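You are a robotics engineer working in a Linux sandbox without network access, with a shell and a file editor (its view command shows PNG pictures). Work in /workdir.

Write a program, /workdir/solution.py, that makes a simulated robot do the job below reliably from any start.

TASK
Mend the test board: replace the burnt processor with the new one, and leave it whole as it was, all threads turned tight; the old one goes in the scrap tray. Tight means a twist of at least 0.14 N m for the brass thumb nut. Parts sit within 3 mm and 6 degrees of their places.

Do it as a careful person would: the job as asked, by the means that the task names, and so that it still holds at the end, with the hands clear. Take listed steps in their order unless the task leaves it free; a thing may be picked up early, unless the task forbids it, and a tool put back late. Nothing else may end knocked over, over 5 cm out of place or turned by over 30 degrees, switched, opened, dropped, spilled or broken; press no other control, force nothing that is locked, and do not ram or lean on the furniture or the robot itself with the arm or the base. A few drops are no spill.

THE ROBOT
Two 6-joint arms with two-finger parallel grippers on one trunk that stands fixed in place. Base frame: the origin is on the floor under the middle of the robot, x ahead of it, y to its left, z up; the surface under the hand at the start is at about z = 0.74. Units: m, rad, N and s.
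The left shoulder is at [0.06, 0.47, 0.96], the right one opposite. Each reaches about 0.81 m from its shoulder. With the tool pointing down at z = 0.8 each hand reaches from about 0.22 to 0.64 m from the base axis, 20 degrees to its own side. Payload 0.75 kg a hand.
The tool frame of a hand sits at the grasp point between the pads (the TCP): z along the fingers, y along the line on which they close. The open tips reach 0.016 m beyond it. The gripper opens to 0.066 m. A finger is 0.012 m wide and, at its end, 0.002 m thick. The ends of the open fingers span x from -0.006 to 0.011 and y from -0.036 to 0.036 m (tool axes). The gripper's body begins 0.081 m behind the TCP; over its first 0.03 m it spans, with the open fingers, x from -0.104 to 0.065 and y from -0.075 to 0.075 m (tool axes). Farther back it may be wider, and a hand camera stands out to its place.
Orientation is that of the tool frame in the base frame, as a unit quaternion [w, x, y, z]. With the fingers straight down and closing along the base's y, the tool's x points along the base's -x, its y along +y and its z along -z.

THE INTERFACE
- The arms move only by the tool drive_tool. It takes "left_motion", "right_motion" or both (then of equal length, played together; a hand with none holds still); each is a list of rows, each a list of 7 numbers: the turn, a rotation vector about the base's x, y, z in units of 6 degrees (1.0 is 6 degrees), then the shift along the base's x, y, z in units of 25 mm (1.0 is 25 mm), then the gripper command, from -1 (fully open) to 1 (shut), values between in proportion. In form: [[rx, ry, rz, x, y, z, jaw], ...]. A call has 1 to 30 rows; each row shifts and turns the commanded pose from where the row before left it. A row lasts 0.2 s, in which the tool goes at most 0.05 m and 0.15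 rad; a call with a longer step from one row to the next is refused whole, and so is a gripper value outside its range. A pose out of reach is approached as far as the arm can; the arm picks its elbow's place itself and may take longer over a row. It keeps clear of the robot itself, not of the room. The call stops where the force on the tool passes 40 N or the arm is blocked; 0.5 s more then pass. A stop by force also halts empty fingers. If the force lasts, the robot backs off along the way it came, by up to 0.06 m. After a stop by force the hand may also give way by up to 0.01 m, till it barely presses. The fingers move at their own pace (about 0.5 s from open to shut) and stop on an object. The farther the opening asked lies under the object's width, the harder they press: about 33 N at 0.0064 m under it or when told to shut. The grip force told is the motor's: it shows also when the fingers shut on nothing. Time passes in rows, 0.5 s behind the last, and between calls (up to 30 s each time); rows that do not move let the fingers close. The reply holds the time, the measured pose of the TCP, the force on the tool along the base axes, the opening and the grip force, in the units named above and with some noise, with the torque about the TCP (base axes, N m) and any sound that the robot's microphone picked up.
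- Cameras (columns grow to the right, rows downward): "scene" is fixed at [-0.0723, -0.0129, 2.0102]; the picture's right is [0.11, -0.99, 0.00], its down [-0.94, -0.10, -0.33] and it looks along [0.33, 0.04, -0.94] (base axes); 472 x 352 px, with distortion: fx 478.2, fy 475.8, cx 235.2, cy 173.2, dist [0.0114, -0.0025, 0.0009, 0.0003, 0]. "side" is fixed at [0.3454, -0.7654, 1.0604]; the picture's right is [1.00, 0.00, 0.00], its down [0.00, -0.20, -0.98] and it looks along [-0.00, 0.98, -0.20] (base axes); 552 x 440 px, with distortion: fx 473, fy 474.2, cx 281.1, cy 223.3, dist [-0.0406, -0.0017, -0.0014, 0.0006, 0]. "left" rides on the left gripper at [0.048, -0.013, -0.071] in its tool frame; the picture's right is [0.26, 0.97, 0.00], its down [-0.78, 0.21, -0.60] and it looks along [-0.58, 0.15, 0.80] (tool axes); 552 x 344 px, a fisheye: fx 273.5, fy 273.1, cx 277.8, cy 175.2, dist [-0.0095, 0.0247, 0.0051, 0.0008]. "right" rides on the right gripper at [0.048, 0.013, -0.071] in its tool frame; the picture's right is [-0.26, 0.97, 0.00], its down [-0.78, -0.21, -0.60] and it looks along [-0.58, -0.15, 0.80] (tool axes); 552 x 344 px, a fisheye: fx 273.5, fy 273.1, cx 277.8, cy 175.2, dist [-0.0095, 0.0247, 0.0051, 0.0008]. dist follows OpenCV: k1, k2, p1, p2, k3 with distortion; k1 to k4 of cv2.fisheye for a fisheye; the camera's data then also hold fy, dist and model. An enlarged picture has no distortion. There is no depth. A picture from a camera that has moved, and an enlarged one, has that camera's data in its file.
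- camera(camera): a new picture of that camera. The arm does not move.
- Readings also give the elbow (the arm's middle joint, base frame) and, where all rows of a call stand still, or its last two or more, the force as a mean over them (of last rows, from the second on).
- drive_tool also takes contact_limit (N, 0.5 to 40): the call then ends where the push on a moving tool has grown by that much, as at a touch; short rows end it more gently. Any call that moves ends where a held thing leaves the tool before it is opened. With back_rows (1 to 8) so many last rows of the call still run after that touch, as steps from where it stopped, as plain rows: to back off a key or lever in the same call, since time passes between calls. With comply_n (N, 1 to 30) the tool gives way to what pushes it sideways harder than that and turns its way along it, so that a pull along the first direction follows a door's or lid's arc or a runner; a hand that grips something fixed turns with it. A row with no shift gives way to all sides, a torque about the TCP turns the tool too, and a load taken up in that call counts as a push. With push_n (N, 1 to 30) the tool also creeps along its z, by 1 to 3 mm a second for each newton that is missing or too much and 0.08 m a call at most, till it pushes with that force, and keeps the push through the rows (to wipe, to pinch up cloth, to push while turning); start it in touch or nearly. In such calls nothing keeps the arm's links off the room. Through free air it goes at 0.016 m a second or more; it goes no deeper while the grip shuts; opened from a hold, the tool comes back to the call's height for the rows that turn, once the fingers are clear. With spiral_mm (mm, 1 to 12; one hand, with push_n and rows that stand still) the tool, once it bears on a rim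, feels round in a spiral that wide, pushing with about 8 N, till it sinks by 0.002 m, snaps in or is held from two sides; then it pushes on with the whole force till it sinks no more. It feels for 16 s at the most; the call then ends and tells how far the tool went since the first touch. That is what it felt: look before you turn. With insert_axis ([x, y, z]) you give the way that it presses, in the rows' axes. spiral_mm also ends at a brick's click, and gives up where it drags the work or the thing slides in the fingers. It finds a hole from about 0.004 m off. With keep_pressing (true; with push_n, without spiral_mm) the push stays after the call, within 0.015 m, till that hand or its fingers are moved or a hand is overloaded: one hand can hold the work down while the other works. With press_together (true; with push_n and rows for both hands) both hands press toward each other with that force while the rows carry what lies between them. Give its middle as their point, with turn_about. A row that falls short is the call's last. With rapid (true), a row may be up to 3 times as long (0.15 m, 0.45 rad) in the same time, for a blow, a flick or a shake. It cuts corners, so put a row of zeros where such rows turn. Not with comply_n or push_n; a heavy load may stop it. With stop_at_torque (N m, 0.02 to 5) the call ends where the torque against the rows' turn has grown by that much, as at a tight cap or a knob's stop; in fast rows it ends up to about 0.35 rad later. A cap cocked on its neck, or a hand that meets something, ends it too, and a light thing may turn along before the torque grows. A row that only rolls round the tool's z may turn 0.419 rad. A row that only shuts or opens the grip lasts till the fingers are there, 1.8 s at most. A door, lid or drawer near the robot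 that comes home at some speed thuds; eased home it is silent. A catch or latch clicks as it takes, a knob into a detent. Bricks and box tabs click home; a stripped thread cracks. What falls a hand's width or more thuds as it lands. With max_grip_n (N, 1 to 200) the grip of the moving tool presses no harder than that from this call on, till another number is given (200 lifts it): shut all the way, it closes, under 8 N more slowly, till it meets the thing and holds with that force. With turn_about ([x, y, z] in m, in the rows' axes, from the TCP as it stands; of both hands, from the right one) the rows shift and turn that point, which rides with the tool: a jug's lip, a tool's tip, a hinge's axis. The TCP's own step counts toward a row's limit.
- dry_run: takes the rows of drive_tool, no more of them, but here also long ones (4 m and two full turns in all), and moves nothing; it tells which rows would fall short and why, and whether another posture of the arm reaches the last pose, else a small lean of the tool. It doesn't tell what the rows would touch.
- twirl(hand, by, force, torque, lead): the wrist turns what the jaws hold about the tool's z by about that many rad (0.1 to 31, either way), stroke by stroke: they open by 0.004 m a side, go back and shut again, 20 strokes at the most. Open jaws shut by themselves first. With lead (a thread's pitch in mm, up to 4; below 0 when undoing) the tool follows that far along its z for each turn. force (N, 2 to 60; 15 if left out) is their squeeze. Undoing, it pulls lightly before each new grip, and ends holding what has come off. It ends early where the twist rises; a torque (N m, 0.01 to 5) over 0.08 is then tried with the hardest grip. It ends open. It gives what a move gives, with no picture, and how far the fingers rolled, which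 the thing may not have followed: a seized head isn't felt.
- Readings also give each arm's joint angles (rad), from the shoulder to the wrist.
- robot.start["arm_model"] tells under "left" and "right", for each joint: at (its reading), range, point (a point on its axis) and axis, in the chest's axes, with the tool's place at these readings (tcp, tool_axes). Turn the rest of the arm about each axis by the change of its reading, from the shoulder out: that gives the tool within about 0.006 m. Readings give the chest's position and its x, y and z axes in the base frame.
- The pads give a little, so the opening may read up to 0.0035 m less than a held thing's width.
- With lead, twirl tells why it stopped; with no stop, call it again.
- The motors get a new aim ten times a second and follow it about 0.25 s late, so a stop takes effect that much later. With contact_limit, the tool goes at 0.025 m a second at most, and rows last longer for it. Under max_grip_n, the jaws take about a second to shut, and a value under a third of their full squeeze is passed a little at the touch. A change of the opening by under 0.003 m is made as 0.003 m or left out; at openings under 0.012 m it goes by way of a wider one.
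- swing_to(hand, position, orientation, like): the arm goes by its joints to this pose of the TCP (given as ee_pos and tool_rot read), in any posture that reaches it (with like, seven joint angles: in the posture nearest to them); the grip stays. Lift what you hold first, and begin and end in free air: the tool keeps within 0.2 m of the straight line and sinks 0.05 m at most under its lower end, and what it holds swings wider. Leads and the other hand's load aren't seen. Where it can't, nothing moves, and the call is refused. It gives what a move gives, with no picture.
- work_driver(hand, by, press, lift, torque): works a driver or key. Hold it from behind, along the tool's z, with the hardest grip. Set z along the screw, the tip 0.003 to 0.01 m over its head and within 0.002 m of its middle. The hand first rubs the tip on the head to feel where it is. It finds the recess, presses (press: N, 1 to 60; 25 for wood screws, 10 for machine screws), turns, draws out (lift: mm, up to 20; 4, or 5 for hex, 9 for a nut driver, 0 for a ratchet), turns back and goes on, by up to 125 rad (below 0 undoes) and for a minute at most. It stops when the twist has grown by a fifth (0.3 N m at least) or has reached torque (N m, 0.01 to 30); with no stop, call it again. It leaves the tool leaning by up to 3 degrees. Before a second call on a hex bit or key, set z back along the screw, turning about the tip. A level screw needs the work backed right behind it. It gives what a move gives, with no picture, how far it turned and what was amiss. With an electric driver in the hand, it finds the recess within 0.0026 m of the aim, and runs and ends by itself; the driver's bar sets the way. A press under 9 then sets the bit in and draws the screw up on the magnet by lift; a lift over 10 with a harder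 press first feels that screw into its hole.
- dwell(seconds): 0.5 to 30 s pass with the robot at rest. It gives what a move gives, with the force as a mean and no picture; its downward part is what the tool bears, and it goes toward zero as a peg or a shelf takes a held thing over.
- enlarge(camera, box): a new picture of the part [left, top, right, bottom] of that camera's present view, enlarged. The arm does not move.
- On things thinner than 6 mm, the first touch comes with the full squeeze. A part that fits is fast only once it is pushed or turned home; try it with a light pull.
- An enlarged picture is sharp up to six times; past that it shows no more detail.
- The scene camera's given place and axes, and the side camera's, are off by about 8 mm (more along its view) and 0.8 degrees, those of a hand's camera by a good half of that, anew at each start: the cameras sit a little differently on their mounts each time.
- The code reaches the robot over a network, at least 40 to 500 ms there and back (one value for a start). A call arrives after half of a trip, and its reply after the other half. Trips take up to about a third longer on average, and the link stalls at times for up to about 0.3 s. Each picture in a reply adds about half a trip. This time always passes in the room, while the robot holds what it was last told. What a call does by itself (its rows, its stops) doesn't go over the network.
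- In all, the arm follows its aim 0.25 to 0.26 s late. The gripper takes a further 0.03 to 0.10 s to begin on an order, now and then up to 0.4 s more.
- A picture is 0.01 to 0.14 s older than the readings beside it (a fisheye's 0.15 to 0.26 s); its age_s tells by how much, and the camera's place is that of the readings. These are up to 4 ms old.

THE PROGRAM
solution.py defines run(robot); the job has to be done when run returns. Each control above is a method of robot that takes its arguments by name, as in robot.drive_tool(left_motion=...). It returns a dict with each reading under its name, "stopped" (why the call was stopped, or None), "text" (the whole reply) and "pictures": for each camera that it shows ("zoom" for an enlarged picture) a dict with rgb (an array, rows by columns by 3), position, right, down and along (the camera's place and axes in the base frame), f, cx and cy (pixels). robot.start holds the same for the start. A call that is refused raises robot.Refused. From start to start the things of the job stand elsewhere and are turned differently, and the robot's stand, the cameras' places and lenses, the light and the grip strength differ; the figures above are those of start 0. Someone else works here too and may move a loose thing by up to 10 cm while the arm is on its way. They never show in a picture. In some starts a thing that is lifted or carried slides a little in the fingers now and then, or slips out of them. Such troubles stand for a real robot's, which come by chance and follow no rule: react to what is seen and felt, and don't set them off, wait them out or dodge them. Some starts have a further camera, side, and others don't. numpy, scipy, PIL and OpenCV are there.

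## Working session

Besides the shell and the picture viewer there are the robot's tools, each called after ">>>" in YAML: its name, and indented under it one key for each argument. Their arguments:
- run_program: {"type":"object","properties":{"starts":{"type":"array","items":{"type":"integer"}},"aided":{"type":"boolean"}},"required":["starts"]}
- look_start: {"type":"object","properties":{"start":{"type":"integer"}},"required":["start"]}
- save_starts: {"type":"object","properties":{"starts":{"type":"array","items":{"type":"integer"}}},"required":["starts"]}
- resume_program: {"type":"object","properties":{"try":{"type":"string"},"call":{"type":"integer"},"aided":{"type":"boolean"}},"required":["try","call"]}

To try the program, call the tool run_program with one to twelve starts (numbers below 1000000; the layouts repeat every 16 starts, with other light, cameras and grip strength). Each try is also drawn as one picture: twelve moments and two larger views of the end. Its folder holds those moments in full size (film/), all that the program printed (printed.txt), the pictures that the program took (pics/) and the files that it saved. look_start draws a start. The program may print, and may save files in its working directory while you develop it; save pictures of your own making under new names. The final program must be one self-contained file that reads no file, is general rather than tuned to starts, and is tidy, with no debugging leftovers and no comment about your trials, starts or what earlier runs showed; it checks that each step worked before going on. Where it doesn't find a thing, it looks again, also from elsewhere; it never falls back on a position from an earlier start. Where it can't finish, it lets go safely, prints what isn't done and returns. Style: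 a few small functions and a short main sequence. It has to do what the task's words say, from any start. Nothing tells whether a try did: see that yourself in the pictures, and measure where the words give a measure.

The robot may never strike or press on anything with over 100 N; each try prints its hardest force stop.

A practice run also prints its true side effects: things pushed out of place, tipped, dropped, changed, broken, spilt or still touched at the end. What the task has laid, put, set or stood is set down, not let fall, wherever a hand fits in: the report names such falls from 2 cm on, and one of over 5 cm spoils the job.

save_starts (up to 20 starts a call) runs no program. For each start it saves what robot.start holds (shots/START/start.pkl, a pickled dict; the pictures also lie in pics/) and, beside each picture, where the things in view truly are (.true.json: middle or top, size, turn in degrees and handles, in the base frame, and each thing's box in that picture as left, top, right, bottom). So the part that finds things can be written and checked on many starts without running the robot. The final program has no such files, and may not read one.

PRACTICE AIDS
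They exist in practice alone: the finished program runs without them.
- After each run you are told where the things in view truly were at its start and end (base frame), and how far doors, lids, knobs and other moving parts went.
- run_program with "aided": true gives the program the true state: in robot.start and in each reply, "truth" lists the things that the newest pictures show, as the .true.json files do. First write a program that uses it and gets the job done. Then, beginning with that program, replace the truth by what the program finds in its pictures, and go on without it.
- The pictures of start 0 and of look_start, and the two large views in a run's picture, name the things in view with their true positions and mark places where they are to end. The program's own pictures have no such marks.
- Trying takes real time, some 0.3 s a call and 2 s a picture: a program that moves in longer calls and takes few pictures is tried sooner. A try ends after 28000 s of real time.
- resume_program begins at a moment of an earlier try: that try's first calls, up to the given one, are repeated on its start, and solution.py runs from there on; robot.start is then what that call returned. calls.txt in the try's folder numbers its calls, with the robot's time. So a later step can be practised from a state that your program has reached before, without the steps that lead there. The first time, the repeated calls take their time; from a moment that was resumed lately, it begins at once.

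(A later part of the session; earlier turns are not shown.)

View /tmp/m.png

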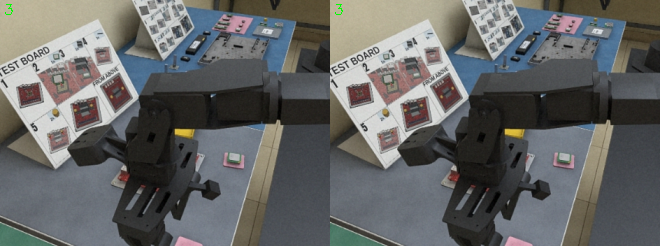

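```bash
cd /workdir && cat src/c_arm.py
```

```text
# ---------------------------------------------------------------- the arms

JOINTS = [0, 1, 3, 4, 5, 6]
STRAIGHT_ELBOW = 0.196
STEADY_ELBOW = 0.65  # stretched farther than this, the arm follows its command badly


class Arm:
    """One arm: its joints' readings, their errors, and moves that allow for friction."""

    def __init__(self, robot, side, bench):
        self.robot, self.side, self.bench = robot, side, bench
        self.sign = 1 if side == "left" else -1
        model, chest = robot.start["arm_model"][side], np.array(robot.start["chest position"])
        self.mirror = np.array([self.sign, 1, 1, self.sign, 1, self.sign])
        self.zero = np.array(model["at"])[JOINTS] * self.mirror
        self.points = np.array(model["point"])[JOINTS] + chest
        self.axes = np.array([a / norm(a) for a in np.array(model["axis"])[JOINTS]]) * self.mirror[:, None]
        self.limits = np.array(model["range"])[JOINTS] + np.outer([5, 1, 5, 5, 5, 6], (0.01, -0.01))
        self.limits[2, 0] = STEADY_ELBOW
        self.home = frame_of_axes(model["tcp"] + chest, model["tool_axes"])
        self.lens = View(robot.start["pictures"][side])
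        self.mount = inv(self.home) @ self.lens.pose
        self.gain = 1.0
        self.error = np.zeros(15)
        self.doubt = np.diag(np.r_[np.array([1.2, 1.2, 1.5, 2.5, 2.5, 4]) * DEG, np.array([20, 20, 4]) * MM,
                                   np.array([1.5, 1, 0.01]) * MM, np.array([0.5, 0.5, 0.01]) * DEG] ** 2)
        self.aim = None
        self.bias = np.zeros((2, 6))
        self.opening = OPEN
        self.read(robot.start)
        self.last_seen = self.joints
        self.ready = False

    def read(self, reply):
        self.reply = reply
        self.width = reply[self.side + "_grip_width"]
        turn = Rotation.from_quat(np.roll(reply[self.side + "_tool_rot"], -1)).as_rotvec()
        self.joints = self.descend_on(frame(reply[self.side + "_ee_pos"], turn),
                                      np.array(reply[self.side + "_joint angles"])[JOINTS] * self.mirror)[0]

    def chain(self, joints):
        """The tool's pose in the base frame, and how it turns and shifts with each joint."""
        pose, axes, points = np.eye(4), [], []
        for axis, point, angle in zip(self.axes, self.points, joints - self.zero):
            axes.append(pose[:3, :3] @ axis)
            points.append(carry(pose, point))
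            link = frame(turn=axis * angle)
            link[:3, 3] = point - link[:3, :3] @ point
            pose = pose @ link
        pose = pose @ self.home
        return pose, np.c_[axes, np.cross(axes, pose[:3, 3] - points)].T

    def pose(self, joints=None, error=None):
        """Where the tool truly is, in the board's frame."""
        joints = self.joints if joints is None else joints
        error = self.error if error is None else error
        flange = self.bench.base @ self.chain(joints + error[:6])[0]
        return nudged(flange, error[6:9]) @ frame(error[9:12], error[12:])

    def descend_on(self, goal, joints):
        """Joint angles that bring the chain to a pose in the base frame, and the miss that is left."""
        for _ in range(25):
            pose, jacobian = self.chain(joints)
            miss = gap(goal, pose)
            if norm(miss) < 2e-6:
                break
            step = np.linalg.solve(jacobian.T @ jacobian + 1e-5 * np.eye(6), jacobian.T @ miss)
            joints = joints + step / max(1, abs(step[:5]).max() / 0.4)
            joints[2] = max(joints[2], STRAIGHT_ELBOW + 0.05)
        return joints, norm(miss)

    def exact(self, goal):
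        """The readings at which the tool truly has this pose, or None if it is out of reach."""
        goal = inv(self.bench.base) @ nudged(goal @ inv(frame(self.error[9:12], self.error[12:])), -self.error[6:9])
        offset = goal[:2, 3] - self.points[0, :2]
        joints, miss = self.descend_on(goal, np.array([-np.arctan2(offset[1], offset[0]), 0.5, 1.4, 0, 1.3, 0]))
        joints -= self.error[:6]
        joints[5] = np.clip(wrapped(joints[5]), *self.limits[5])
        inside = (joints >= self.limits[:, 0]).all() and (joints <= self.limits[:, 1]).all()
        return joints if inside and miss < 1e-4 else None

    def distance(self, places):
        return norm((places - carry(self.bench.base, self.points[0]))[..., :2], axis=-1)

    def outward(self, pose):
        away = pose[:3, 3] - carry(self.bench.base, self.points[0])
        return away * (1, 1, 0) / norm(away[:2])

    def leaning(self, goal, lean, depth=TIP):
        """The goal, leaning outward about the point that lies so deep beyond the TCP."""
        pivot = frame((0, 0, depth))
        return nudged(goal @ pivot, turn=np.cross(self.outward(goal), (0, 0, lean))) @ inv(pivot)

    def lean_for(self, goal, depth=TIP):
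        """The least lean with which the goal is within reach."""
        def reaches(lean):
            return self.exact(self.leaning(goal, lean, depth)) is not None

        least, most = 0.0, next(filter(reaches, np.radians([0, 1, 4, 10, 20, 30, 40])), np.inf)
        while 0.05 * DEG < most - least < np.inf:
            lean = (least + most) / 2
            least, most = (least, lean) if reaches(lean) else (lean, most)
        return most

    def reaching(self, goal, depth=TIP):
        lean = self.lean_for(goal, depth)
        if lean == np.inf:
            raise Trouble(f"the {self.side} arm does not reach its goal")
        return self.leaning(goal, lean, depth)

    def clearance(self, pose, width):
        """How far the gripper stays from the arm's column and the platform on which it stands."""
        points = carry(self.chain(self.exact(pose))[0], gripper(width))
        above = np.maximum(points[:, 0] - PLATFORM_FRONT, points[:, 2] - PLATFORM_TOP)
        return np.minimum(above, norm((points - self.points[0])[:, :2], axis=1) - COLUMN).min()

    def at_ease(self, pose, width):
        """Whether a pose is clear of the platform and the board, and the wrist is neither straight nor at its stop."""
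        joints, points = self.exact(pose), carry(pose, gripper(width))
        return (joints is not None and joints[2] < 2.7 and joints[4] > 0.4 and abs(joints[5]) < STROKE
                and self.clearance(pose, width) > 0.012 and (points[abs(points[:, :2]).max(1) < 0.09, 2] > 0.815).all())

    def solve(self, goal):
        return self.exact(self.reaching(goal))

    def lead(self, joints, way=0):
        """The command at which the joints come to rest at these angles, when they arrive going this way."""
        reach = norm(self.chain(joints)[0][:2, 3] - self.points[0, :2])
        back, forth = self.bias + 1e-3 * np.array([[-2.2, -72 * reach, -13, -2.2, -3.8, -3],
                                                   [2.2, -8 * reach, 0, 2.2, 3.8, 3]])
        return joints + (back + forth) / 2 + way * (forth - back) / 2

    def swing(self, aim):
        """Go by the joints; unlike the rows, this names the command outright."""
        pose = self.chain(aim)[0]
        self.read(self.robot.swing_to(hand=self.side, position=pose[:3, 3].tolist(),
                                      orientation=np.roll(Rotation.from_matrix(pose[:3, :3]).as_quat(), 1).tolist(),
                                      like=np.insert(aim * self.mirror, 2, 0).tolist()))
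        self.aim = self.joints if self.reply["stopped"] else aim

    def settle(self):
        """Aim anew at where the arm is."""
        self.swing(self.lead(self.joints))

    def drive(self, aims):
        """Send joint commands as rows."""
        jaw = float(np.clip(1 - 2 * self.opening / OPEN, -1, 1))
        poses = [self.chain(aim)[0] for aim in (self.aim, *aims)]
        steps = [gap(after, before) / np.repeat([6 * DEG, 0.025], 3) for before, after in zip(poses, poses[1:])]
        rows = []
        for step, before, after in zip(steps, (self.aim, *aims), aims):
            count = int(max(norm(step[:3]) / (1.4 if (after - before)[:5].any() else 3.8), norm(step[3:]) / 1.9)) + 1
            rows += [[*(step / count).tolist(), jaw]] * count
        for first in range(0, len(rows), 30):
            self.read(self.robot.drive_tool(**{self.side + "_motion": rows[first:first + 30]}))
            stopped = self.reply["stopped"]
            if stopped:
                self.aim = self.joints
                self.settle()
                raise Trouble(stopped)
        self.aim = aims[-1]

    def play(self, path):
        """Drive through joint waypoints, each joint aimed past its point by what its friction holds back."""
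        at, way, aims = self.joints, np.zeros(6), []
        for joints in path:
            moving = abs(joints - at) > 0.0006
            way, at = np.where(moving, np.sign(joints - at), way), np.where(moving, joints, at)
            aims.append(self.lead(joints, way))
        self.drive(aims)

    def line(self, goal, stride):
        """Poses along a straight line from here to the goal."""
        start, end = self.pose(), self.solve(goal)
        shift = goal[:3, 3] - start[:3, 3]
        count = int(max(norm(shift) / stride, abs(end - self.joints).max() / min(5 * stride, 0.1)) + 1)
        poses = []
        for share in np.arange(count) / count:
            poses.append(self.pose(self.joints + share * (end - self.joints)))
            poses[-1][:3, 3] = start[:3, 3] + share * shift
        return poses + [goal]

    def move(self, goal, stride=0.02):
        self.play([self.solve(pose) for pose in self.line(goal, stride)[1:]])

    def travel(self, goal, stride=0.03):
        """A long move; its rows let the command drift, so it is named anew at the end."""
        self.move(goal, stride)
        self.settle()

    def grip(self, opening):
        self.opening = opening
        self.drive([self.aim])

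    def roll(self, angle, step=0.35):
        """Turn the last joint alone to this angle."""
        count = int(abs(angle - self.aim[5]) / step) + 1
        self.drive(np.linspace(self.aim, np.r_[self.aim[:5], angle], count + 1)[1:])

    def relax(self, share=0.3):
        """Bring the command of the three big joints back within their friction, so that they neither press nor creep."""
        low, high = (self.lead(self.joints, way * np.array([1, share, 0.8, 0, 0, 0])) for way in (-1, 1))
        aim = np.r_[np.clip(self.aim, low, high)[:3], self.aim[3:]]
        if abs(aim - self.aim).max() > 0.003:
            self.drive([aim])

    def trim(self, goal, across=0.6 * MM, up=2 * MM):
        """Take up what friction has left of a move, by the elbow and the wrist alone unless that tilts the tool."""
        end = self.solve(goal)
        goal = self.pose(end)
        self.relax()
        for _ in range(12):
            miss = gap(goal, self.pose())
            step = self.steering(miss, abs(miss[5]) > up)
            if norm(gap(goal, self.pose(self.joints + step))[:3]) > 1.3 * DEG:
                change = end - self.joints
                self.play([end])
                self.bias += 0.4 * np.clip(end - self.joints, -0.008, 0.008) * [change < -0.002, change > 0.002]
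                self.relax()
            elif norm(miss[3:5]) < across and abs(miss[5]) <= up:
                return
            else:
                self.drive([self.aim + 0.8 * step])
            if abs(self.aim - self.joints)[3:5].max() > 0.045:
                raise Trouble(f"the {self.side} hand is held back")

    def steering(self, miss, with_height=False):
        """The turns of the wrist's joints that take up a miss sideways, and of the elbow for the height."""
        first, last = (2, 6) if with_height else (3, 5)
        jacobian = self.chain(self.joints)[1][2:last, first:]
        return np.r_[np.zeros(first), np.linalg.solve(jacobian, (miss * (0, 0, 0.5, 1, 1, 1))[2:last])]

    def sink(self, goal, way=UP, press=3 * MM):
        """Go down along a line toward a pose in short steps, until it is reached or the hand bears on something."""
        plan, steer, lags = self.joints, np.zeros(6), [0.0, 0.0]
        while self.pose()[2, 3] > goal[2, 3] + MM:
            lag, height = lags[-1] - np.median(lags), self.pose()[2, 3]
            if lag > 3 * press or lag > press and self.reply[self.side + "_force"][2] > 5:
                return
            step = np.linalg.solve(self.chain(plan)[1], np.r_[0, 0, 0, -2 * MM * way / way[2]])
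            plan = plan + step
            self.drive([self.lead(plan, np.sign(np.round(step / 0.0006))) + steer])
            lags.append(self.pose()[2, 3] - self.pose(plan)[2, 3])
            if self.pose()[2, 3] < height - MM:
                steer += 0.7 * self.steering(gap(at_height(goal, self.pose()[2, 3], way), self.pose()))
            else:
                steer[3:] -= step[3:]

    def snap(self, box=None):
        """A picture from the hand, whole or enlarged, placed by the arm's present error."""
        if box is None:
            view = View(self.robot.camera(camera=self.side)["pictures"][self.side], self.gain)
        else:
            view = View(self.robot.enlarge(camera=self.side, box=box)["pictures"]["zoom"], self.gain)
        view.pose = self.pose() @ self.mount
        return view

    def box_round(self, points):
        self.lens.pose = self.pose() @ self.mount
        return self.lens.box_round(points)

    def locate(self):
        """Correct the arm's error by the board's print; tells whether the print was seen."""
        self.read(self.robot.dwell(seconds=0.5))
        box = self.box_round(carry(upright(0, 0, PCB), cuboid(0.19, 0.19, 0, 0)))
        view = self.snap(box if max(box[2] - box[0], box[3] - box[1]) < 260 else None)
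        travel = np.minimum(abs(self.joints - self.last_seen), 1.0)
        drift = 0.001 + 0.006 * travel[:5].max() + 0.005 * travel
        self.doubt += np.diag(np.r_[drift, [0.2 * MM] * 3, np.zeros(6)] ** 2)
        self.last_seen = self.joints
        weight, start = np.linalg.cholesky(inv(self.doubt)).T, self.error
        pixel = view.focus[0] / self.lens.focus[0]
        for reach in (150 if self.doubt[6, 6] > 2e-4 else 30, 8, 3):
            pairs = match_print(view, self.bench.known, reach)
            if pairs is None:
                self.error = start
                return False
            fit = least_squares(lambda error: np.r_[
                softened((view.project(pairs[0], self.pose(error=error) @ self.mount) - pairs[1]).ravel() / pixel, 0.5) / 0.6,
                weight @ (error - start)], self.error, x_scale=0.01)
            self.error = fit.x
            view.pose = self.pose() @ self.mount
        self.doubt = inv(fit.jac.T @ fit.jac)
        return True

    def find_fingers(self):
        """Learn how the camera sits on the hand from the fingertips' outline at two openings."""
        shots = []
        for opening in (0.02, 0.055):
            self.grip(opening)
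            view = self.snap([150, 40, 400, 240])
            shots += [(view, finger(self.width, side)) for side in (-1, 1)]
        scores = [-blurred(view.rgb.max(-1), 1.0) for view, _ in shots]

        def shapes(x):
            return [view.project(corners, frame(x[:3], x[3:]) @ self.mount) for view, corners in shots]

        x, match = fit_outlines(scores, shapes, np.r_[[5 * MM] * 3, [0.15 * DEG] * 3], (45, 30, 20, 12, 6, 3, 2))
        if match > 0.45:
            self.mount = frame(x[:3], x[3:]) @ self.mount
        return match > 0.45

    def resting_place(self):
        return self.bench.base @ downward(0.3, 0.52 * self.sign, 1.02)

    def calibrate(self):
        """Tie the camera to the fingers, and the joints' readings to the board."""
        shoulder = carry(self.bench.base, self.points[0])[:2]
        facing = np.arctan2(-shoulder[1], -shoulder[0])

        def look_from(distance, height, turn):
            x, y = shoulder * max(distance / norm(shoulder), 1 - 0.56 / norm(shoulder))
            self.travel(downward(x, y, height, facing + turn))
            return True

        if not any(look_from(distance, 0.88, 0) and self.find_fingers() for distance in (0.22, 0.17, 0.27)):
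            raise Trouble(f"the {self.side} camera does not see its fingers")
        self.opening = OPEN
        if not any([look_from(0.035, 0.91, turn) and self.locate() for turn in (0, -1.5, 1.5)]):
            raise Trouble(f"the {self.side} camera does not see the board")
        self.gain = self.gain * self.snap().balance()
        self.ready = True
```

```bash
cd /workdir && cat src/d_parts.py
```

```text
# ---------------------------------------------------------------- the parts

BAR_TOP = 0.778
STUD_TOP = 0.784
STUDS = [upright(0, 0.06, BAR_TOP), upright(0, -0.06, BAR_TOP)]
SOCKET = upright(0, 0, 0.759)
SEAT = upright(0, 0, 0.763)
SLOT = frame((0, 0, 6 * MM))
TRAY_FLOOR = 0.744
FIXTURES = [cuboid(length, width, TABLE, top) + (x, y, 0) for x, y, length, width, top in (
    (0, 0, 4, 4, TABLE), (0, 0, 0.2, 0.2, 0.746), (0, 0, PCB_SIDE, PCB_SIDE, PCB),  # bench, plate, circuit board
    (-0.067, 0, 0.019, 0.148, 0.762), (0.056, 0, 0.012, 0.1, 0.764), (0.077, 0, 0.024, 0.156, 0.776),  # its fittings
    *((x, y, 0.011, 0.011, 0.771) for x in (-0.029, 0.029) for y in (-0.029, 0.029)),  # the block's guides
    *((0, y, 0.006, 0.006, STUD_TOP) for y in (-0.06, 0.06)))]


def on_board(pose):
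    return abs(pose[:2, 3]).max() < 0.11


def on_stud(pose):
    return min(apart(pose, stud) for stud in STUDS) < 5 * MM


def log_colours(rgb):
    return 100 * np.moveaxis(np.log(np.maximum(rgb, 0) + 10), -1, 0)


def greenness(rgb):
    red, green, blue = log_colours(rgb)
    return np.maximum(green - np.maximum(red, blue), 0)


def yellowness(rgb):
    red, green, blue = log_colours(rgb)
    return np.maximum(np.minimum(red, green) - blue, 0)


def dimmed(rgb):
    """The picture with white glare turned yellow, as the brass under it is."""
    return np.minimum(rgb, np.float32([255, 255, 150]))


def lightness(rgb):
    return log_colours(rgb).mean(0)


def wide_yellow(view, place):
    """The pixels of the tray, which is as yellow as the nuts but far wider."""
    wide = 17 * MM * view.focus[0] / norm(place - view.pose[:3, 3])
    mask = np.uint8(blurred(yellowness(view.rgb) + 2 * greenness(view.rgb), 1.0) > 30)
    cv2.fillPoly(mask, cv2.findContours(mask, cv2.RETR_EXTERNAL, cv2.CHAIN_APPROX_SIMPLE)[0], 1)
    rest = np.uint8(cv2.distanceTransform(mask, cv2.DIST_L2, 5) < wide)
    return cv2.distanceTransform(rest, cv2.DIST_L2, 5) < 1.08 * wide


def steepness(rgb, sigma):
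    return np.max([np.hypot(*np.gradient(blurred(colour, sigma))) for colour in log_colours(rgb)], 0)


def best_match(image, pattern):
    """How well a pattern fits an image at best, and the row and column of its middle there."""
    scores = cv2.matchTemplate(np.float32(image), np.float32(pattern), cv2.TM_CCOEFF_NORMED)
    _, top, _, (col, row) = cv2.minMaxLoc(scores)
    return top, (row + pattern.shape[0] // 2, col + pattern.shape[1] // 2)


class Part:
    """A loose thing. Its frame lies in the middle of its underside; pose is where it was last seen."""
    sink, leeway, least_match, signs = 0.0, 3.5 * MM, 0.5, [1]
    sway, tilts = 8, [(0, 0, 0), (0.4, 0, 0), (-0.4, 0, 0), (0, 0.4, 0), (0, -0.4, 0)]

    def __init__(self, name, pose):
        self.name, self.pose = name, pose
        self.misses = Counter()

    def solids(self, pose):
        return [carry(pose, self.body)]

    def ground(self):
        """The place on which it rests."""
        corners = carry(self.pose, self.body)
        return upright(*(corners.min(0) + corners.max(0))[:2] / 2, max(corners[:, 2].min(), TABLE))

    def laid(self, place):
        return place

    def handicap(self, choice):
        return self.misses[choice]

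    def route(self, target):
        """To and from the board it goes round a corner: not over the tray, and squarely over the board's edge."""
        near, far = sorted((self.pose[:2, 3], target[:2, 3]), key=norm)
        corner = nudged(target, np.r_[(min(near[0], far[0]), near[1]) - target[:2, 3], 0])
        return [corner, target] if on_board(self.pose) != on_board(target) else [target]

    def singled_out(self, view, place):
        return view

    def patches(self, view, places, tint, level, size):
        """The poses of the patches of a colour that have about this size."""
        mask = blurred(tint(view.flatten(places + (0, 0, self.middle))), 1.0) > level
        return [raised(pose, -self.middle) for pose, length, width, fill in blobs(mask, places + (0, 0, self.middle), 5)
                if abs(length - size[0]) < size[2] and abs(width - size[1]) < size[2] and fill > 0.6]

    def fit(self, view, pose, spread, axes, hidden):
        """The pose at which the part's edges fit the picture, within a spread along some axes, and how well they do."""
        def moved(x):
            return axes @ frame(x[:3], x[3:]) @ inv(axes) @ pose

        view = view.scaled(norm(pose[:3, 3] - view.pose[:3, 3]) / view.focus[0] / self.grain)
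        score = blurred(self.tint(self.singled_out(view, pose[:3, 3]).rgb), 1.0)
        score[cv2.dilate(view.silhouette(hidden), np.ones((7, 7))) > 0] = np.nan
        x, match = fit_outlines([sign * score for sign, _ in zip(cycle(self.signs), self.faces)],
                                lambda x: [view.project(carry(moved(x), face)) for face in self.faces],
                                np.multiply(spread, [MM] * 3 + [DEG] * 3), self.reaches)
        return moved(x), match


class Nut(Part):
    """A fallen nut is tipped about its y axis: by a quarter turn it lies, by half a turn it stands on its head."""
    head, boss = cylinder(10.75 * MM, 8 * MM, 21 * MM), cylinder(5.5 * MM, 0, 8 * MM)
    centre = frame((0, 0, 14.5 * MM))
    body = np.r_[head, boss]
    middle, top, radius = 14 * MM, 21 * MM, 11 * MM
    grain, reaches = 0.25 * MM, (12, 7, 4, 2)
    outline = np.array([[0.0, 0.0]])
    width, opening, least_match = 20.5 * MM, 34 * MM, 0.38
    sway, tilts = 2, [(0, 0, 0)]

    def tint(self, rgb):
        return np.minimum(yellowness(rgb), 50) if self.lies() else rgb[..., :2].min(-1) - rgb[..., 2]

    def lies(self):
        return self.tipping() == np.pi / 2

    def tipping(self):
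        return round(tilt_of(self.pose) / (np.pi / 2)) * np.pi / 2

    @property
    def faces(self):
        return [self.head, self.boss if self.lies() else self.head[24:] if self.tipping() else self.head[:24]]

    @property
    def sink(self):
        return 5 * MM if self.tipping() else 0.0

    @property
    def grips(self):
        if self.lies():
            return [self.grip(np.pi / 2, yaw * DEG, lean * DEG) for yaw in (0, 180, 90, 270) for lean in (0, 25, -25)]
        return [self.grip(self.tipping(), yaw * DEG) for yaw in range(0, 360, 45)]

    def handicap(self, choice):
        """A lying nut is taken aslant, or by its ends, only where there is no room beside it."""
        return self.misses[choice] + self.lies() * (0.7 * (choice % 3 > 0) + 1.2 * (choice > 5))

    def grip(self, tipping, yaw=0.0, lean=0.0):
        """The grip round the head in which the tool points down when the nut is tipped by this angle."""
        offset = (-3 * MM, 0, -11.5 * MM) if tipping else (0, 0, -9 * MM)
        return self.centre @ frame(turn=(0, -tipping, 0)) @ downward(0, 0, 0, yaw) @ frame(turn=(0, lean, 0)) @ frame(offset)

    def singled_out(self, view, place):
        return view.without(wide_yellow(view, place))

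    def tipped(self, place, tipping):
        """Its pose when it rests with its head over this place."""
        pose = place @ frame(turn=(0, tipping, 0)) @ inv(self.centre)
        return raised(pose, place[2, 3] - carry(pose, self.body)[:, 2].min())

    def laid(self, place):
        return self.tipped(place, self.tipping())

    def attitude(self, view, spot):
        """An upright nut shows its plain top; a fallen one is told by its silhouette."""
        face = lightness(view.flatten(grid(raised(spot, self.top), 6 * MM, MM / 4)))
        if on_stud(spot) or np.percentile(np.hypot(*np.gradient(blurred(face, 1))), 95) < 5.3:
            return spot
        near = view.silhouette([carry(spot, cylinder(17 * MM, 0, self.top))])
        mask = near & (blurred(yellowness(view.rgb), 1.5) > 20)
        middle = np.argwhere(mask).mean(0)

        def likeness(pose):
            drawn = view.silhouette([carry(pose, self.head), carry(pose, self.boss)])
            drawn = np.roll(drawn, np.rint(middle - np.argwhere(drawn).mean(0)).astype(int), (0, 1))
            return (mask & drawn).sum() / (mask | drawn).sum()

        lying = [self.tipped(spot @ upright(0, 0, 0, yaw) @ frame((2.5 * MM, 0, 0)), np.pi / 2)
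                 for yaw in np.arange(36) * 10 * DEG]
        return max([self.tipped(spot, np.pi), *lying], key=likeness)

    def sight(self, view, places):
        view = self.singled_out(view, places.mean((0, 1)))
        return [self.attitude(view, upright(*patch[:3, 3], yaw_of(self.pose)))
                for tint in (yellowness, lambda rgb: yellowness(dimmed(rgb)))
                for patch in self.patches(view, places, tint, 35, (0.025, 0.022, 0.008))
                if (yellowness(view.flatten(grid(raised(patch, self.middle), 13 * MM, MM))) > 35).mean() > 0.12]


class Tray(Part):
    body = cuboid(0.110, 0.085, 0, 22 * MM)
    faces = [body]
    middle, top, radius = 14 * MM, 22 * MM, 70 * MM
    grain, reaches = 0.8 * MM, (12, 7, 4, 2)
    tint = staticmethod(yellowness)

    def sight(self, view, places):
        view = view.without(~wide_yellow(view, places.mean((0, 1))))
        return self.patches(view, places, yellowness, 45, (0.109, 0.084, 0.016))


class Chip(Part):
    """At yaw 0 its gold corner lies toward -x, +y, as it does in the socket."""
    rim = np.array([[x, y, z] for z in (0, 1.6)
                    for x, y in ((1, 1), (-0.5, 1), (-1, 0.5), (-1, -1), (1, -1))]) * (18.85, 18.85, 1) * MM
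    lid = np.concatenate([cylinder(3.6 * MM, 1.6 * MM, 4.1 * MM)[::2] + corner for corner in cuboid(0.022, 0.022, 0, 0)[:4]])
    faces, signs = [rim, lid], [1, -1]
    body = cuboid(38 * MM, 38 * MM, 0, 4.4 * MM)
    middle, top, radius = 1.6 * MM, 4.4 * MM, 27 * MM
    grain, reaches = 0.18 * MM, (18, 10, 5, 2)
    grips = [downward(0, 0, TIP + 1.6 * MM, quarter * np.pi / 2) @ frame((-3 * MM, 0, 0)) for quarter in range(4)]
    outline = body[:4, :2] * 0.7
    width, opening, sink, leeway = 28 * MM, 32.5 * MM, 5 * MM, 2 * MM
    tint = staticmethod(greenness)

    def __init__(self, name, pose, burnt):
        super().__init__(name, pose)
        self.burnt = burnt

    def route(self, target):
        return [target]

    def scorched(self, view, pose):
        """A burnt lid is darker than the green rim round it, a new one brighter."""
        rim = view.flatten(grid(raised(pose, self.middle), 18 * MM, MM / 2))
        lid = view.flatten(grid(raised(pose, self.top), 12 * MM, MM))
        green = rim[greenness(rim) >= np.percentile(greenness(rim), 75)]
        return np.percentile(lid[..., 1], 20) < 0.9 * np.median(green[:, 1])

    def keyed(self, view, pose):
        """The pose turned by the quarters that put the gold corner where it is seen."""
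        def gold(turned):
            return np.percentile(yellowness(view.flatten(grid(turned @ frame((-0.015, 0.015, MM)), 4 * MM, MM / 2))), 90)

        return max((pose @ upright(0, 0, 0, quarter * np.pi / 2) for quarter in range(4)), key=gold)

    def sight(self, view, places):
        for level in (14, 8):
            found = [self.keyed(view, pose) for pose in self.patches(view, places, greenness, level, (0.038, 0.035, 0.011))
                     if self.scorched(view, pose) == self.burnt]
            if found:
                break
        return found


class Block(Part):
    """At yaw 0 its fins and the slot for the bar run along y."""
    faces = [cuboid(1.3 * MM, 58 * MM, 34 * MM, 34 * MM)[:4] + (side * (7.7 + 3.44 * fin) * MM, 0, 0)
             for side in (-1, 1) for fin in range(7)]
    body = cuboid(58 * MM, 58 * MM, 0, 34 * MM)
    middle, top, radius = 34 * MM, 34 * MM, 41 * MM
    grain, reaches, least_match = 0.22 * MM, (5, 3, 2), 0.62
    grips = [downward(0, 0, 32 * MM, yaw) @ frame((-2.5 * MM, 0, 0)) for yaw in (-np.pi / 2, np.pi / 2)]
    outline = np.r_[body[:4, :2], [[0, 0.06], [0, -0.06], [0, 0]]]
    width, opening = 57.4 * MM, OPEN
    tint = staticmethod(lightness)

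    def solids(self, pose):
        return [carry(pose, self.body), carry(pose @ SLOT, Bar.body)]

    def sight(self, view, places):
        """Look for the fins' tops at their last height, then higher and lower, and from close by also tilted."""
        size, step = spacing(places), 0.05 * (view.pose[2, 3] - 0.78)
        ups = sorted(np.arange(-6, 7) * step, key=abs) if step < 0.02 else [0]
        top = upright(*places.mean((0, 1)) + (0, 0, self.top), yaw_of(self.pose))
        best = self.search(view, [raised(top, up) for up in ups if TABLE + self.top - step < top[2, 3] + up < 0.825],
                           len(places) // 2 * size, size, np.arange(-90, 90, 1.5))
        if best[0] < 0.7 and step < 0.02:
            tilted = [raised(best[1], up, (view.pose - best[1])[:3, 3]) @ frame(turn=np.multiply(tilt, share))
                      for up, share, tilt in product(ups, (0.5, 1, 1.5), self.tilts[1:])]
            best = self.search(view, tilted, 0.062, size, (-3, 0, 3), best)
        return [best[1] @ frame((0, 0, -self.top))] if best[0] > 0.35 else []

    def search(self, view, planes, half, size, yaws, best=(-1, None)):
        """How well the two groups of fins fit at best on one of these planes, and their pose there."""
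        x, y = np.meshgrid(*(np.arange(-(reach // size), reach // size + 1) * size for reach in (0.017, 0.034)), indexing="ij")
        group = np.float32(np.cos(x * 2 * np.pi / (3.44 * MM)) * (abs(x) < 0.013) * (abs(y) < 0.029))
        middle, shift = round(half / size), round(0.018 / size)
        for plane in planes:
            light = lightness(view.flatten(grid(plane, half, size)))
            ridges = np.clip(blurred(light, 0.3 * MM / size) - blurred(light, 1.4 * MM / size), -15, 15)
            grain = np.float32(np.indices(light.shape).sum(0) % 2)
            for yaw in yaws:
                turned = cv2.warpAffine(ridges, cv2.getRotationMatrix2D((middle, middle), -yaw, 1), ridges.shape)
                scores = cv2.matchTemplate(turned + grain, group, cv2.TM_CCOEFF_NORMED)
                scores = blurred(cv2.dilate(scores, np.ones((9, 17))), 3)
                _, score, _, (col, row) = cv2.minMaxLoc(np.minimum(scores[:-2 * shift], scores[2 * shift:]))
                if score > best[0]:
                    offset = (np.array([row + shift, col]) + np.array(group.shape) // 2 - middle) * size
                    best = score, plane @ upright(0, 0, 0, yaw * DEG) @ frame((*offset, 0))
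            if best[0] > 0.7:
                break
        return best


class Bar(Part):
    """It rides loosely in the block's slot."""
    body = cuboid(13 * MM, 136 * MM, 0, 9 * MM)
    faces = [body]
    top, radius = 9 * MM, 69 * MM
    grain, reaches, least_match = 0.35 * MM, (12, 7, 4, 2), 0.25

    def tint(self, rgb):
        return -log_colours(rgb).max(0)

    def slide(self, view, pose):
        """How far it lies along the slot from this pose, told by the edges of its ends and holes."""
        places = grid(np.eye(4), 0.096, MM / 4)[358:411]
        flat = view.flatten(carry(pose @ frame((0, 0, self.top)), places))
        edges = np.minimum(steepness(flat, 2.5), 6) * cv2.erode(np.uint8(flat.any(-1)), np.ones((13, 13)))
        x, y, _ = np.moveaxis(abs(places[12:-12, 104:-104]), -1, 0) / MM
        likeness, place = best_match(edges, np.exp(-np.minimum(abs(y - 68), abs(np.hypot(x, y - 60) - 2.7)) ** 2))
        if likeness < 0.35:
            raise Trouble(f"the {self.name} is not in its slot")
        return places[place][1]


def free_room(view, places):
    """For each place, how far it lies inside the bare mat round the board."""
    flat = view.flatten(places)
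    _, labels = cv2.connectedComponents(np.uint8((steepness(flat, 1.0) < 3.5) & flat.any(-1)), connectivity=4)
    beside = labels[abs(abs(places[..., :2]).max(-1) - 0.115) < 0.008]
    mat = cv2.morphologyEx((labels == np.bincount(beside[beside > 0]).argmax()).astype(np.uint8),
                           cv2.MORPH_CLOSE, np.ones((3, 3)))
    return cv2.distanceTransform(np.pad(mat, 1), cv2.DIST_L2, 5)[1:-1, 1:-1] * spacing(places)
```

```bash
cd /workdir && cat src/e_hand.py
```

```text
# ---------------------------------------------------------------- handling

HOVER = 0.86
RESTS = 0.753  # the height of the other things on the mat
HEADROOM = 14 * MM
PITCH = 1 * MM
SNUG, TIGHT = 0.2, 0.3  # motor torques; the joint's friction takes up to a third of them
ROLL_STIFFNESS = 7.0


class Hand(Arm):
    """An arm that takes parts and sets them down; hold is the held part's pose in the tool frame."""
    part = hold = pinch = None

    def view_of(self, part, pose, margin):
        return self.snap(self.box_round(carry(pose, cylinder(part.radius + margin, 0, part.top))))

    def fingers(self, pose, length=0.02):
        return [carry(pose, finger(self.width, side, length)) for side in (-1, 1)]

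    def collision(self, part, pose, width, load=(), margin=1.5 * MM):
        """How far the fingers and their load must be raised to clear the board and the other parts."""
        sections = [carry(pose, finger(width, side, length * MM)[4:]) for side in (-1, 1) for length in (0, 5, 10, 20, 40)]
        others = [solid for other in self.bench.parts if other is not part for solid in other.solids(other.pose)]
        return overlap([*sections, *load], FIXTURES + others, margin)

    def examine(self, part, pose, shift=(2, 2, 2), turn=(1, 1, 3)):
        """The part's pose, measured where it should be within so many mm and degrees."""
        return self.best_fit(part, [pose], (*shift, *turn), pose)

    def best_fit(self, part, guesses, spread, axes):
        view, best = self.view_of(part, guesses[0], 6 * MM), (None, 0)
        for guess in guesses:
            if best[1] < 0.88:
                fit = part.fit(view, guess, spread, axes, self.fingers(self.pose(), 0.06))
                best = fit if fit[1] > best[1] + 0.03 else best
        if best[1] < part.least_match:
            raise Trouble(f"the {part.name} is not as it should be")
        return best[0]

    def spot(self, part, goal):
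        """Measure a part near its last place from over the goal, if need be from other sides."""
        self.opening = part.opening
        for turn in (0, 1.3, -1.3):
            self.hover(nudged(goal, turn=(0, 0, turn)))
            seen = part.sight(self.view_of(part, part.pose, 0.025), grid(part.ground(), part.radius + 0.03, 0.4 * MM))
            if seen:
                part.pose = min(seen, key=lambda pose: apart(pose, part.pose))
                middle = part.pose @ frame((0, 0, part.middle))
                ray = (self.pose() @ self.mount - middle)[:3, 3]
                guesses = [raised(middle, up * MM, ray) @ frame(turn=tilt) @ frame((0, 0, -part.middle))
                           for up in (0, 14, -14, 28, 42) for tilt in part.tilts]
                with suppress(Trouble):
                    part.pose = level(self.best_fit(part, guesses, (5, 5, 9, part.sway, part.sway, 4), middle))
                    return
        raise Trouble(f"the {part.name} is not at its last place")

    def rise(self):
        if self.pose()[2, 3] < HOVER - 0.01:
            self.move(at_height(self.pose(), HOVER), 0.015)

    def hover(self, goal, height=HOVER):
        self.rise()
        self.travel(at_height(goal, height))
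        self.locate()

    def rolled(self, goal, angle):
        """The goal within reach, with the last joint at this angle."""
        return self.pose(np.r_[self.exact(self.reaching(goal, 9 * MM))[:5], angle])

    def surround(self, part, grasp, way=UP):
        """Bring the open fingers round a part; grasp() gives the tool's pose for the part's latest one."""
        if abs(self.solve(grasp())[5] - self.joints[5]) > 0.5:
            self.hover(grasp())
        above = carry(part.pose, part.body)[:, 2].max() - np.min(self.fingers(grasp()), (0, 1))[2] + 7 * MM
        self.travel(at_height(grasp(), max(grasp()[2, 3] + above + 0.015, 0.825), way))
        self.move(raised(grasp(), above, way), 0.008)
        self.locate()
        part.pose = level(self.examine(part, part.pose))
        self.trim(raised(grasp(), above, way))
        self.lower(grasp(), part.sink, part, way)

    def lower(self, goal, beyond, part, way=UP):
        self.sink(raised(goal, -beyond, way), way)
        if self.pose()[2, 3] > goal[2, 3] + part.leeway:
            raise Trouble(f"something is in the way at the {part.name}")

    def close_on(self, part):
        self.relax(1.0)
        self.grip(0.0)
        self.pinch = self.width
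        if abs(self.width - part.width) > 2.5 * MM:
            raise Trouble(f"the fingers missed the {part.name}")

    def strain(self, grasp):
        """How badly a pose of the tool suits: rolled far, out of reach, one finger low, or near the platform or the bench."""
        lean = self.lean_for(grasp)
        if lean == np.inf:
            return 1000
        grasp = self.leaning(grasp, lean)
        body = carry(grasp, gripper(OPEN)[gripper(OPEN)[:, 2] < -0.05])
        return (self.exact(grasp)[5] ** 2 + lean / DEG / 2 + 25 * abs(grasp[2, 1])
                + max(10 - self.clearance(grasp, OPEN) / MM, 0) + max(0.8 - body[:, 2].min(), 0) / MM / 2)

    def pick(self, part, target, grips=None):
        """Take a part, in the grip that has room, suits the arm here and at the target, and has failed least."""
        def cost(option):
            choice, grip = option
            return (self.strain(part.pose @ grip) + self.strain(target @ grip) + 12 * part.handicap(choice)
                    + 3 * max(self.collision(part, part.pose @ grip, part.opening) / MM, 0))

        grasp = part.pose @ min(enumerate(grips or part.grips), key=cost)[1]
        self.spot(part, downward(*grasp[:3, 3], yaw_of(grasp)))
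        choice, grip = min(enumerate(grips or part.grips), key=cost)
        part.misses[choice] += 1
        self.surround(part, lambda: self.reaching(part.pose @ grip), (part.pose @ grip)[:3, 2])
        self.close_on(part)
        part.misses.clear()
        self.part, self.hold = part, inv(self.pose()) @ part.pose
        across = carry(self.hold, part.body)[:, 1]
        self.hold[1, 3] -= (across.min() + across.max()) / 2

    def resting(self, pose, height):
        """The tool's pose that holds the part over this pose, with the lowest of part and fingers at this height."""
        goal = self.reaching(at_height(pose, height) @ inv(self.hold), self.hold[2, 3])
        return raised(goal, height - self.lowest(goal))

    def lowest(self, pose):
        return np.concatenate([carry(pose @ self.hold, self.part.body), *self.fingers(pose)])[:, 2].min()

    def holds(self):
        if self.part:
            self.part.pose = self.pose() @ self.hold
            if abs(self.width - self.pinch) > 3.5 * MM:
                self.part = None
        return self.part is not None

    def check_hold(self):
        """Make sure that the part is still held, and measure how it lies in the fingers."""
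        part = self.part
        if not self.holds():
            raise Trouble(f"the {part.name} slipped from the fingers")
        slides = [nudged(part.pose, self.pose()[:3, 0] * sideways * MM - (0, 0, down * MM))
                  for down in (0, 3, 6, 9, 12) for sideways in (0, -4, 4)]
        part.pose = self.best_fit(part, slides, (3, 1, 3, 1, 4, 1), self.pose() @ frame((0, 0, 0.012)))
        self.hold = inv(self.pose()) @ part.pose

    def passing(self, pose):
        """The tool's height at which the held part passes over what lies below a pose."""
        wanting = self.collision(self.part, pose, self.width, self.part.solids(pose @ self.hold), 10 * MM)
        return pose[2, 3] + max(wanting, RESTS - self.lowest(pose)) + HEADROOM

    def lift(self):
        self.move(at_height(self.pose(), self.passing(self.pose())), 0.006)

    def convey(self, goal):
        """Take the held part to over the goal, no higher than the things on the way ask for."""
        poses = self.line(goal, 0.012)
        ramps = 0.008 * abs(np.arange(len(poses)) - np.arange(len(poses))[:, None])
        heights = ([self.passing(pose) for pose in poses] - ramps).max(1)
        self.play([self.solve(at_height(pose, height)) for pose, height in zip(poses, heights)])
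        self.settle()

    def carry_to(self, target):
        self.lift()
        self.check_hold()
        for place in self.part.route(target):
            self.convey(self.resting(place, BAR_TOP))
        self.locate()
        self.check_hold()

    def line_up(self, target, height):
        """Hold the part exactly over the target, at this height."""
        self.move(self.resting(target, height), 0.006)
        self.locate()
        self.check_hold()
        self.trim(self.resting(target, height))

    def set_down(self, target, height):
        self.lower(self.resting(target, height), 6 * MM, self.part)
        self.part.pose = level(self.pose() @ self.hold)
        self.let_go()

    def park(self, target, height=TABLE):
        self.carry_to(target)
        self.move(self.resting(target, height + 8 * MM), 0.008)
        self.check_hold()
        self.set_down(target, height)

    def let_go(self):
        self.relax()
        self.grip(min(self.opening or self.width + 0.014, OPEN))
        self.part = None
        self.move(raised(self.pose(), 0.02, self.pose()[:3, 2]), 0.005)

    def comes_off(self, nut):
        """Pull lightly; tells whether the gripped nut comes along."""
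        before, aim = self.pose(), self.aim
        self.move(raised(before, 4.5 * MM))
        if self.pose()[2, 3] > before[2, 3] + 2.2 * MM:
            self.part, self.hold = nut, inv(before) @ nut.pose
        else:
            self.drive([aim])
        return self.part is not None

    def reach_for(self, nut, stud, angle):
        """Bring the open fingers round a nut on its stud, with the last joint at this angle."""
        def grasp():
            return self.rolled(at_height(stud, nut.pose[2, 3]) @ nut.grip(0), angle)

        self.spot(nut, grasp())
        self.surround(nut, grasp)
        nut.pose = at_height(stud, nut.pose[2, 3])

    def regrip(self, nut, angle):
        """Let go of a nut on its stud, roll back to this angle, measure its height and take it again."""
        self.relax()
        self.grip(31 * MM)
        self.roll(angle)
        self.swing(self.aim)
        self.locate()
        nut.pose = raised(nut.pose, 0.4 * (self.examine(nut, nut.pose, (0.2, 0.2, 4), (0.5, 0.5, 1)) - nut.pose)[2, 3])
        self.trim(self.rolled(nut.pose @ nut.grip(0), angle), 0.8 * MM, 2.5 * MM)
        self.close_on(nut)

    def turn(self, nut, angle):
        nut.pose = raised(nut.pose, PITCH * (angle - self.joints[5]) / 2 / np.pi)
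        self.roll(angle, 0.17)

    def unscrew(self, nut):
        for _ in range(14):
            self.regrip(nut, -STROKE)
            self.turn(nut, STROKE)
            if self.comes_off(nut):
                return
        raise Trouble(f"the {nut.name} does not come off")

    def start_thread(self, stud):
        """Press the held nut on its stud and turn until it has caught."""
        nut = self.part
        self.roll(STROKE)
        self.swing(self.aim)
        place = upright(*stud[:3, 3], yaw_of(self.pose() @ self.hold))
        self.line_up(place, STUD_TOP + 10 * MM)
        self.lower(self.resting(place, STUD_TOP), 6 * MM, nut)
        self.part, nut.pose = None, at_height(stud, STUD_TOP - PITCH)
        self.roll(-STROKE, 0.2)
        if self.comes_off(nut):
            raise Trouble(f"the {nut.name} does not catch its thread")

    def twist(self):
        """The clockwise torque on a nut, from the reading and from how far the last joint trails."""
        return (self.reply[self.side + "_torque"][2] + ROLL_STIFFNESS * (self.joints[5] - self.aim[5])) / 2

    def screw_down(self, nut, floor=0.0):
        """Turn a nut down to this height, or until it is tight or the fingers keep slipping round it."""
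        snug = 0
        for _ in range(16):
            self.regrip(nut, STROKE)
            for angle in np.linspace(STROKE, -STROKE, 19 if nut.pose[2, 3] < BAR_TOP + 2 * MM else 5)[1:]:
                self.turn(nut, angle)
                snug = snug + 1 if self.twist() > SNUG else 0
                if nut.pose[2, 3] < floor or snug >= (3 if self.twist() > TIGHT else 10):
                    return self.let_go()
                if snug and snug % 2 == 0 or self.width < self.pinch - 0.6 * MM:
                    break
        raise Trouble(f"the {nut.name} does not get tight")


def level(pose):
    """The pose without its tilt, if that is too small to be real."""
    return upright(*pose[:3, 3], yaw_of(pose)) if tilt_of(pose) < 4 * DEG else pose
```

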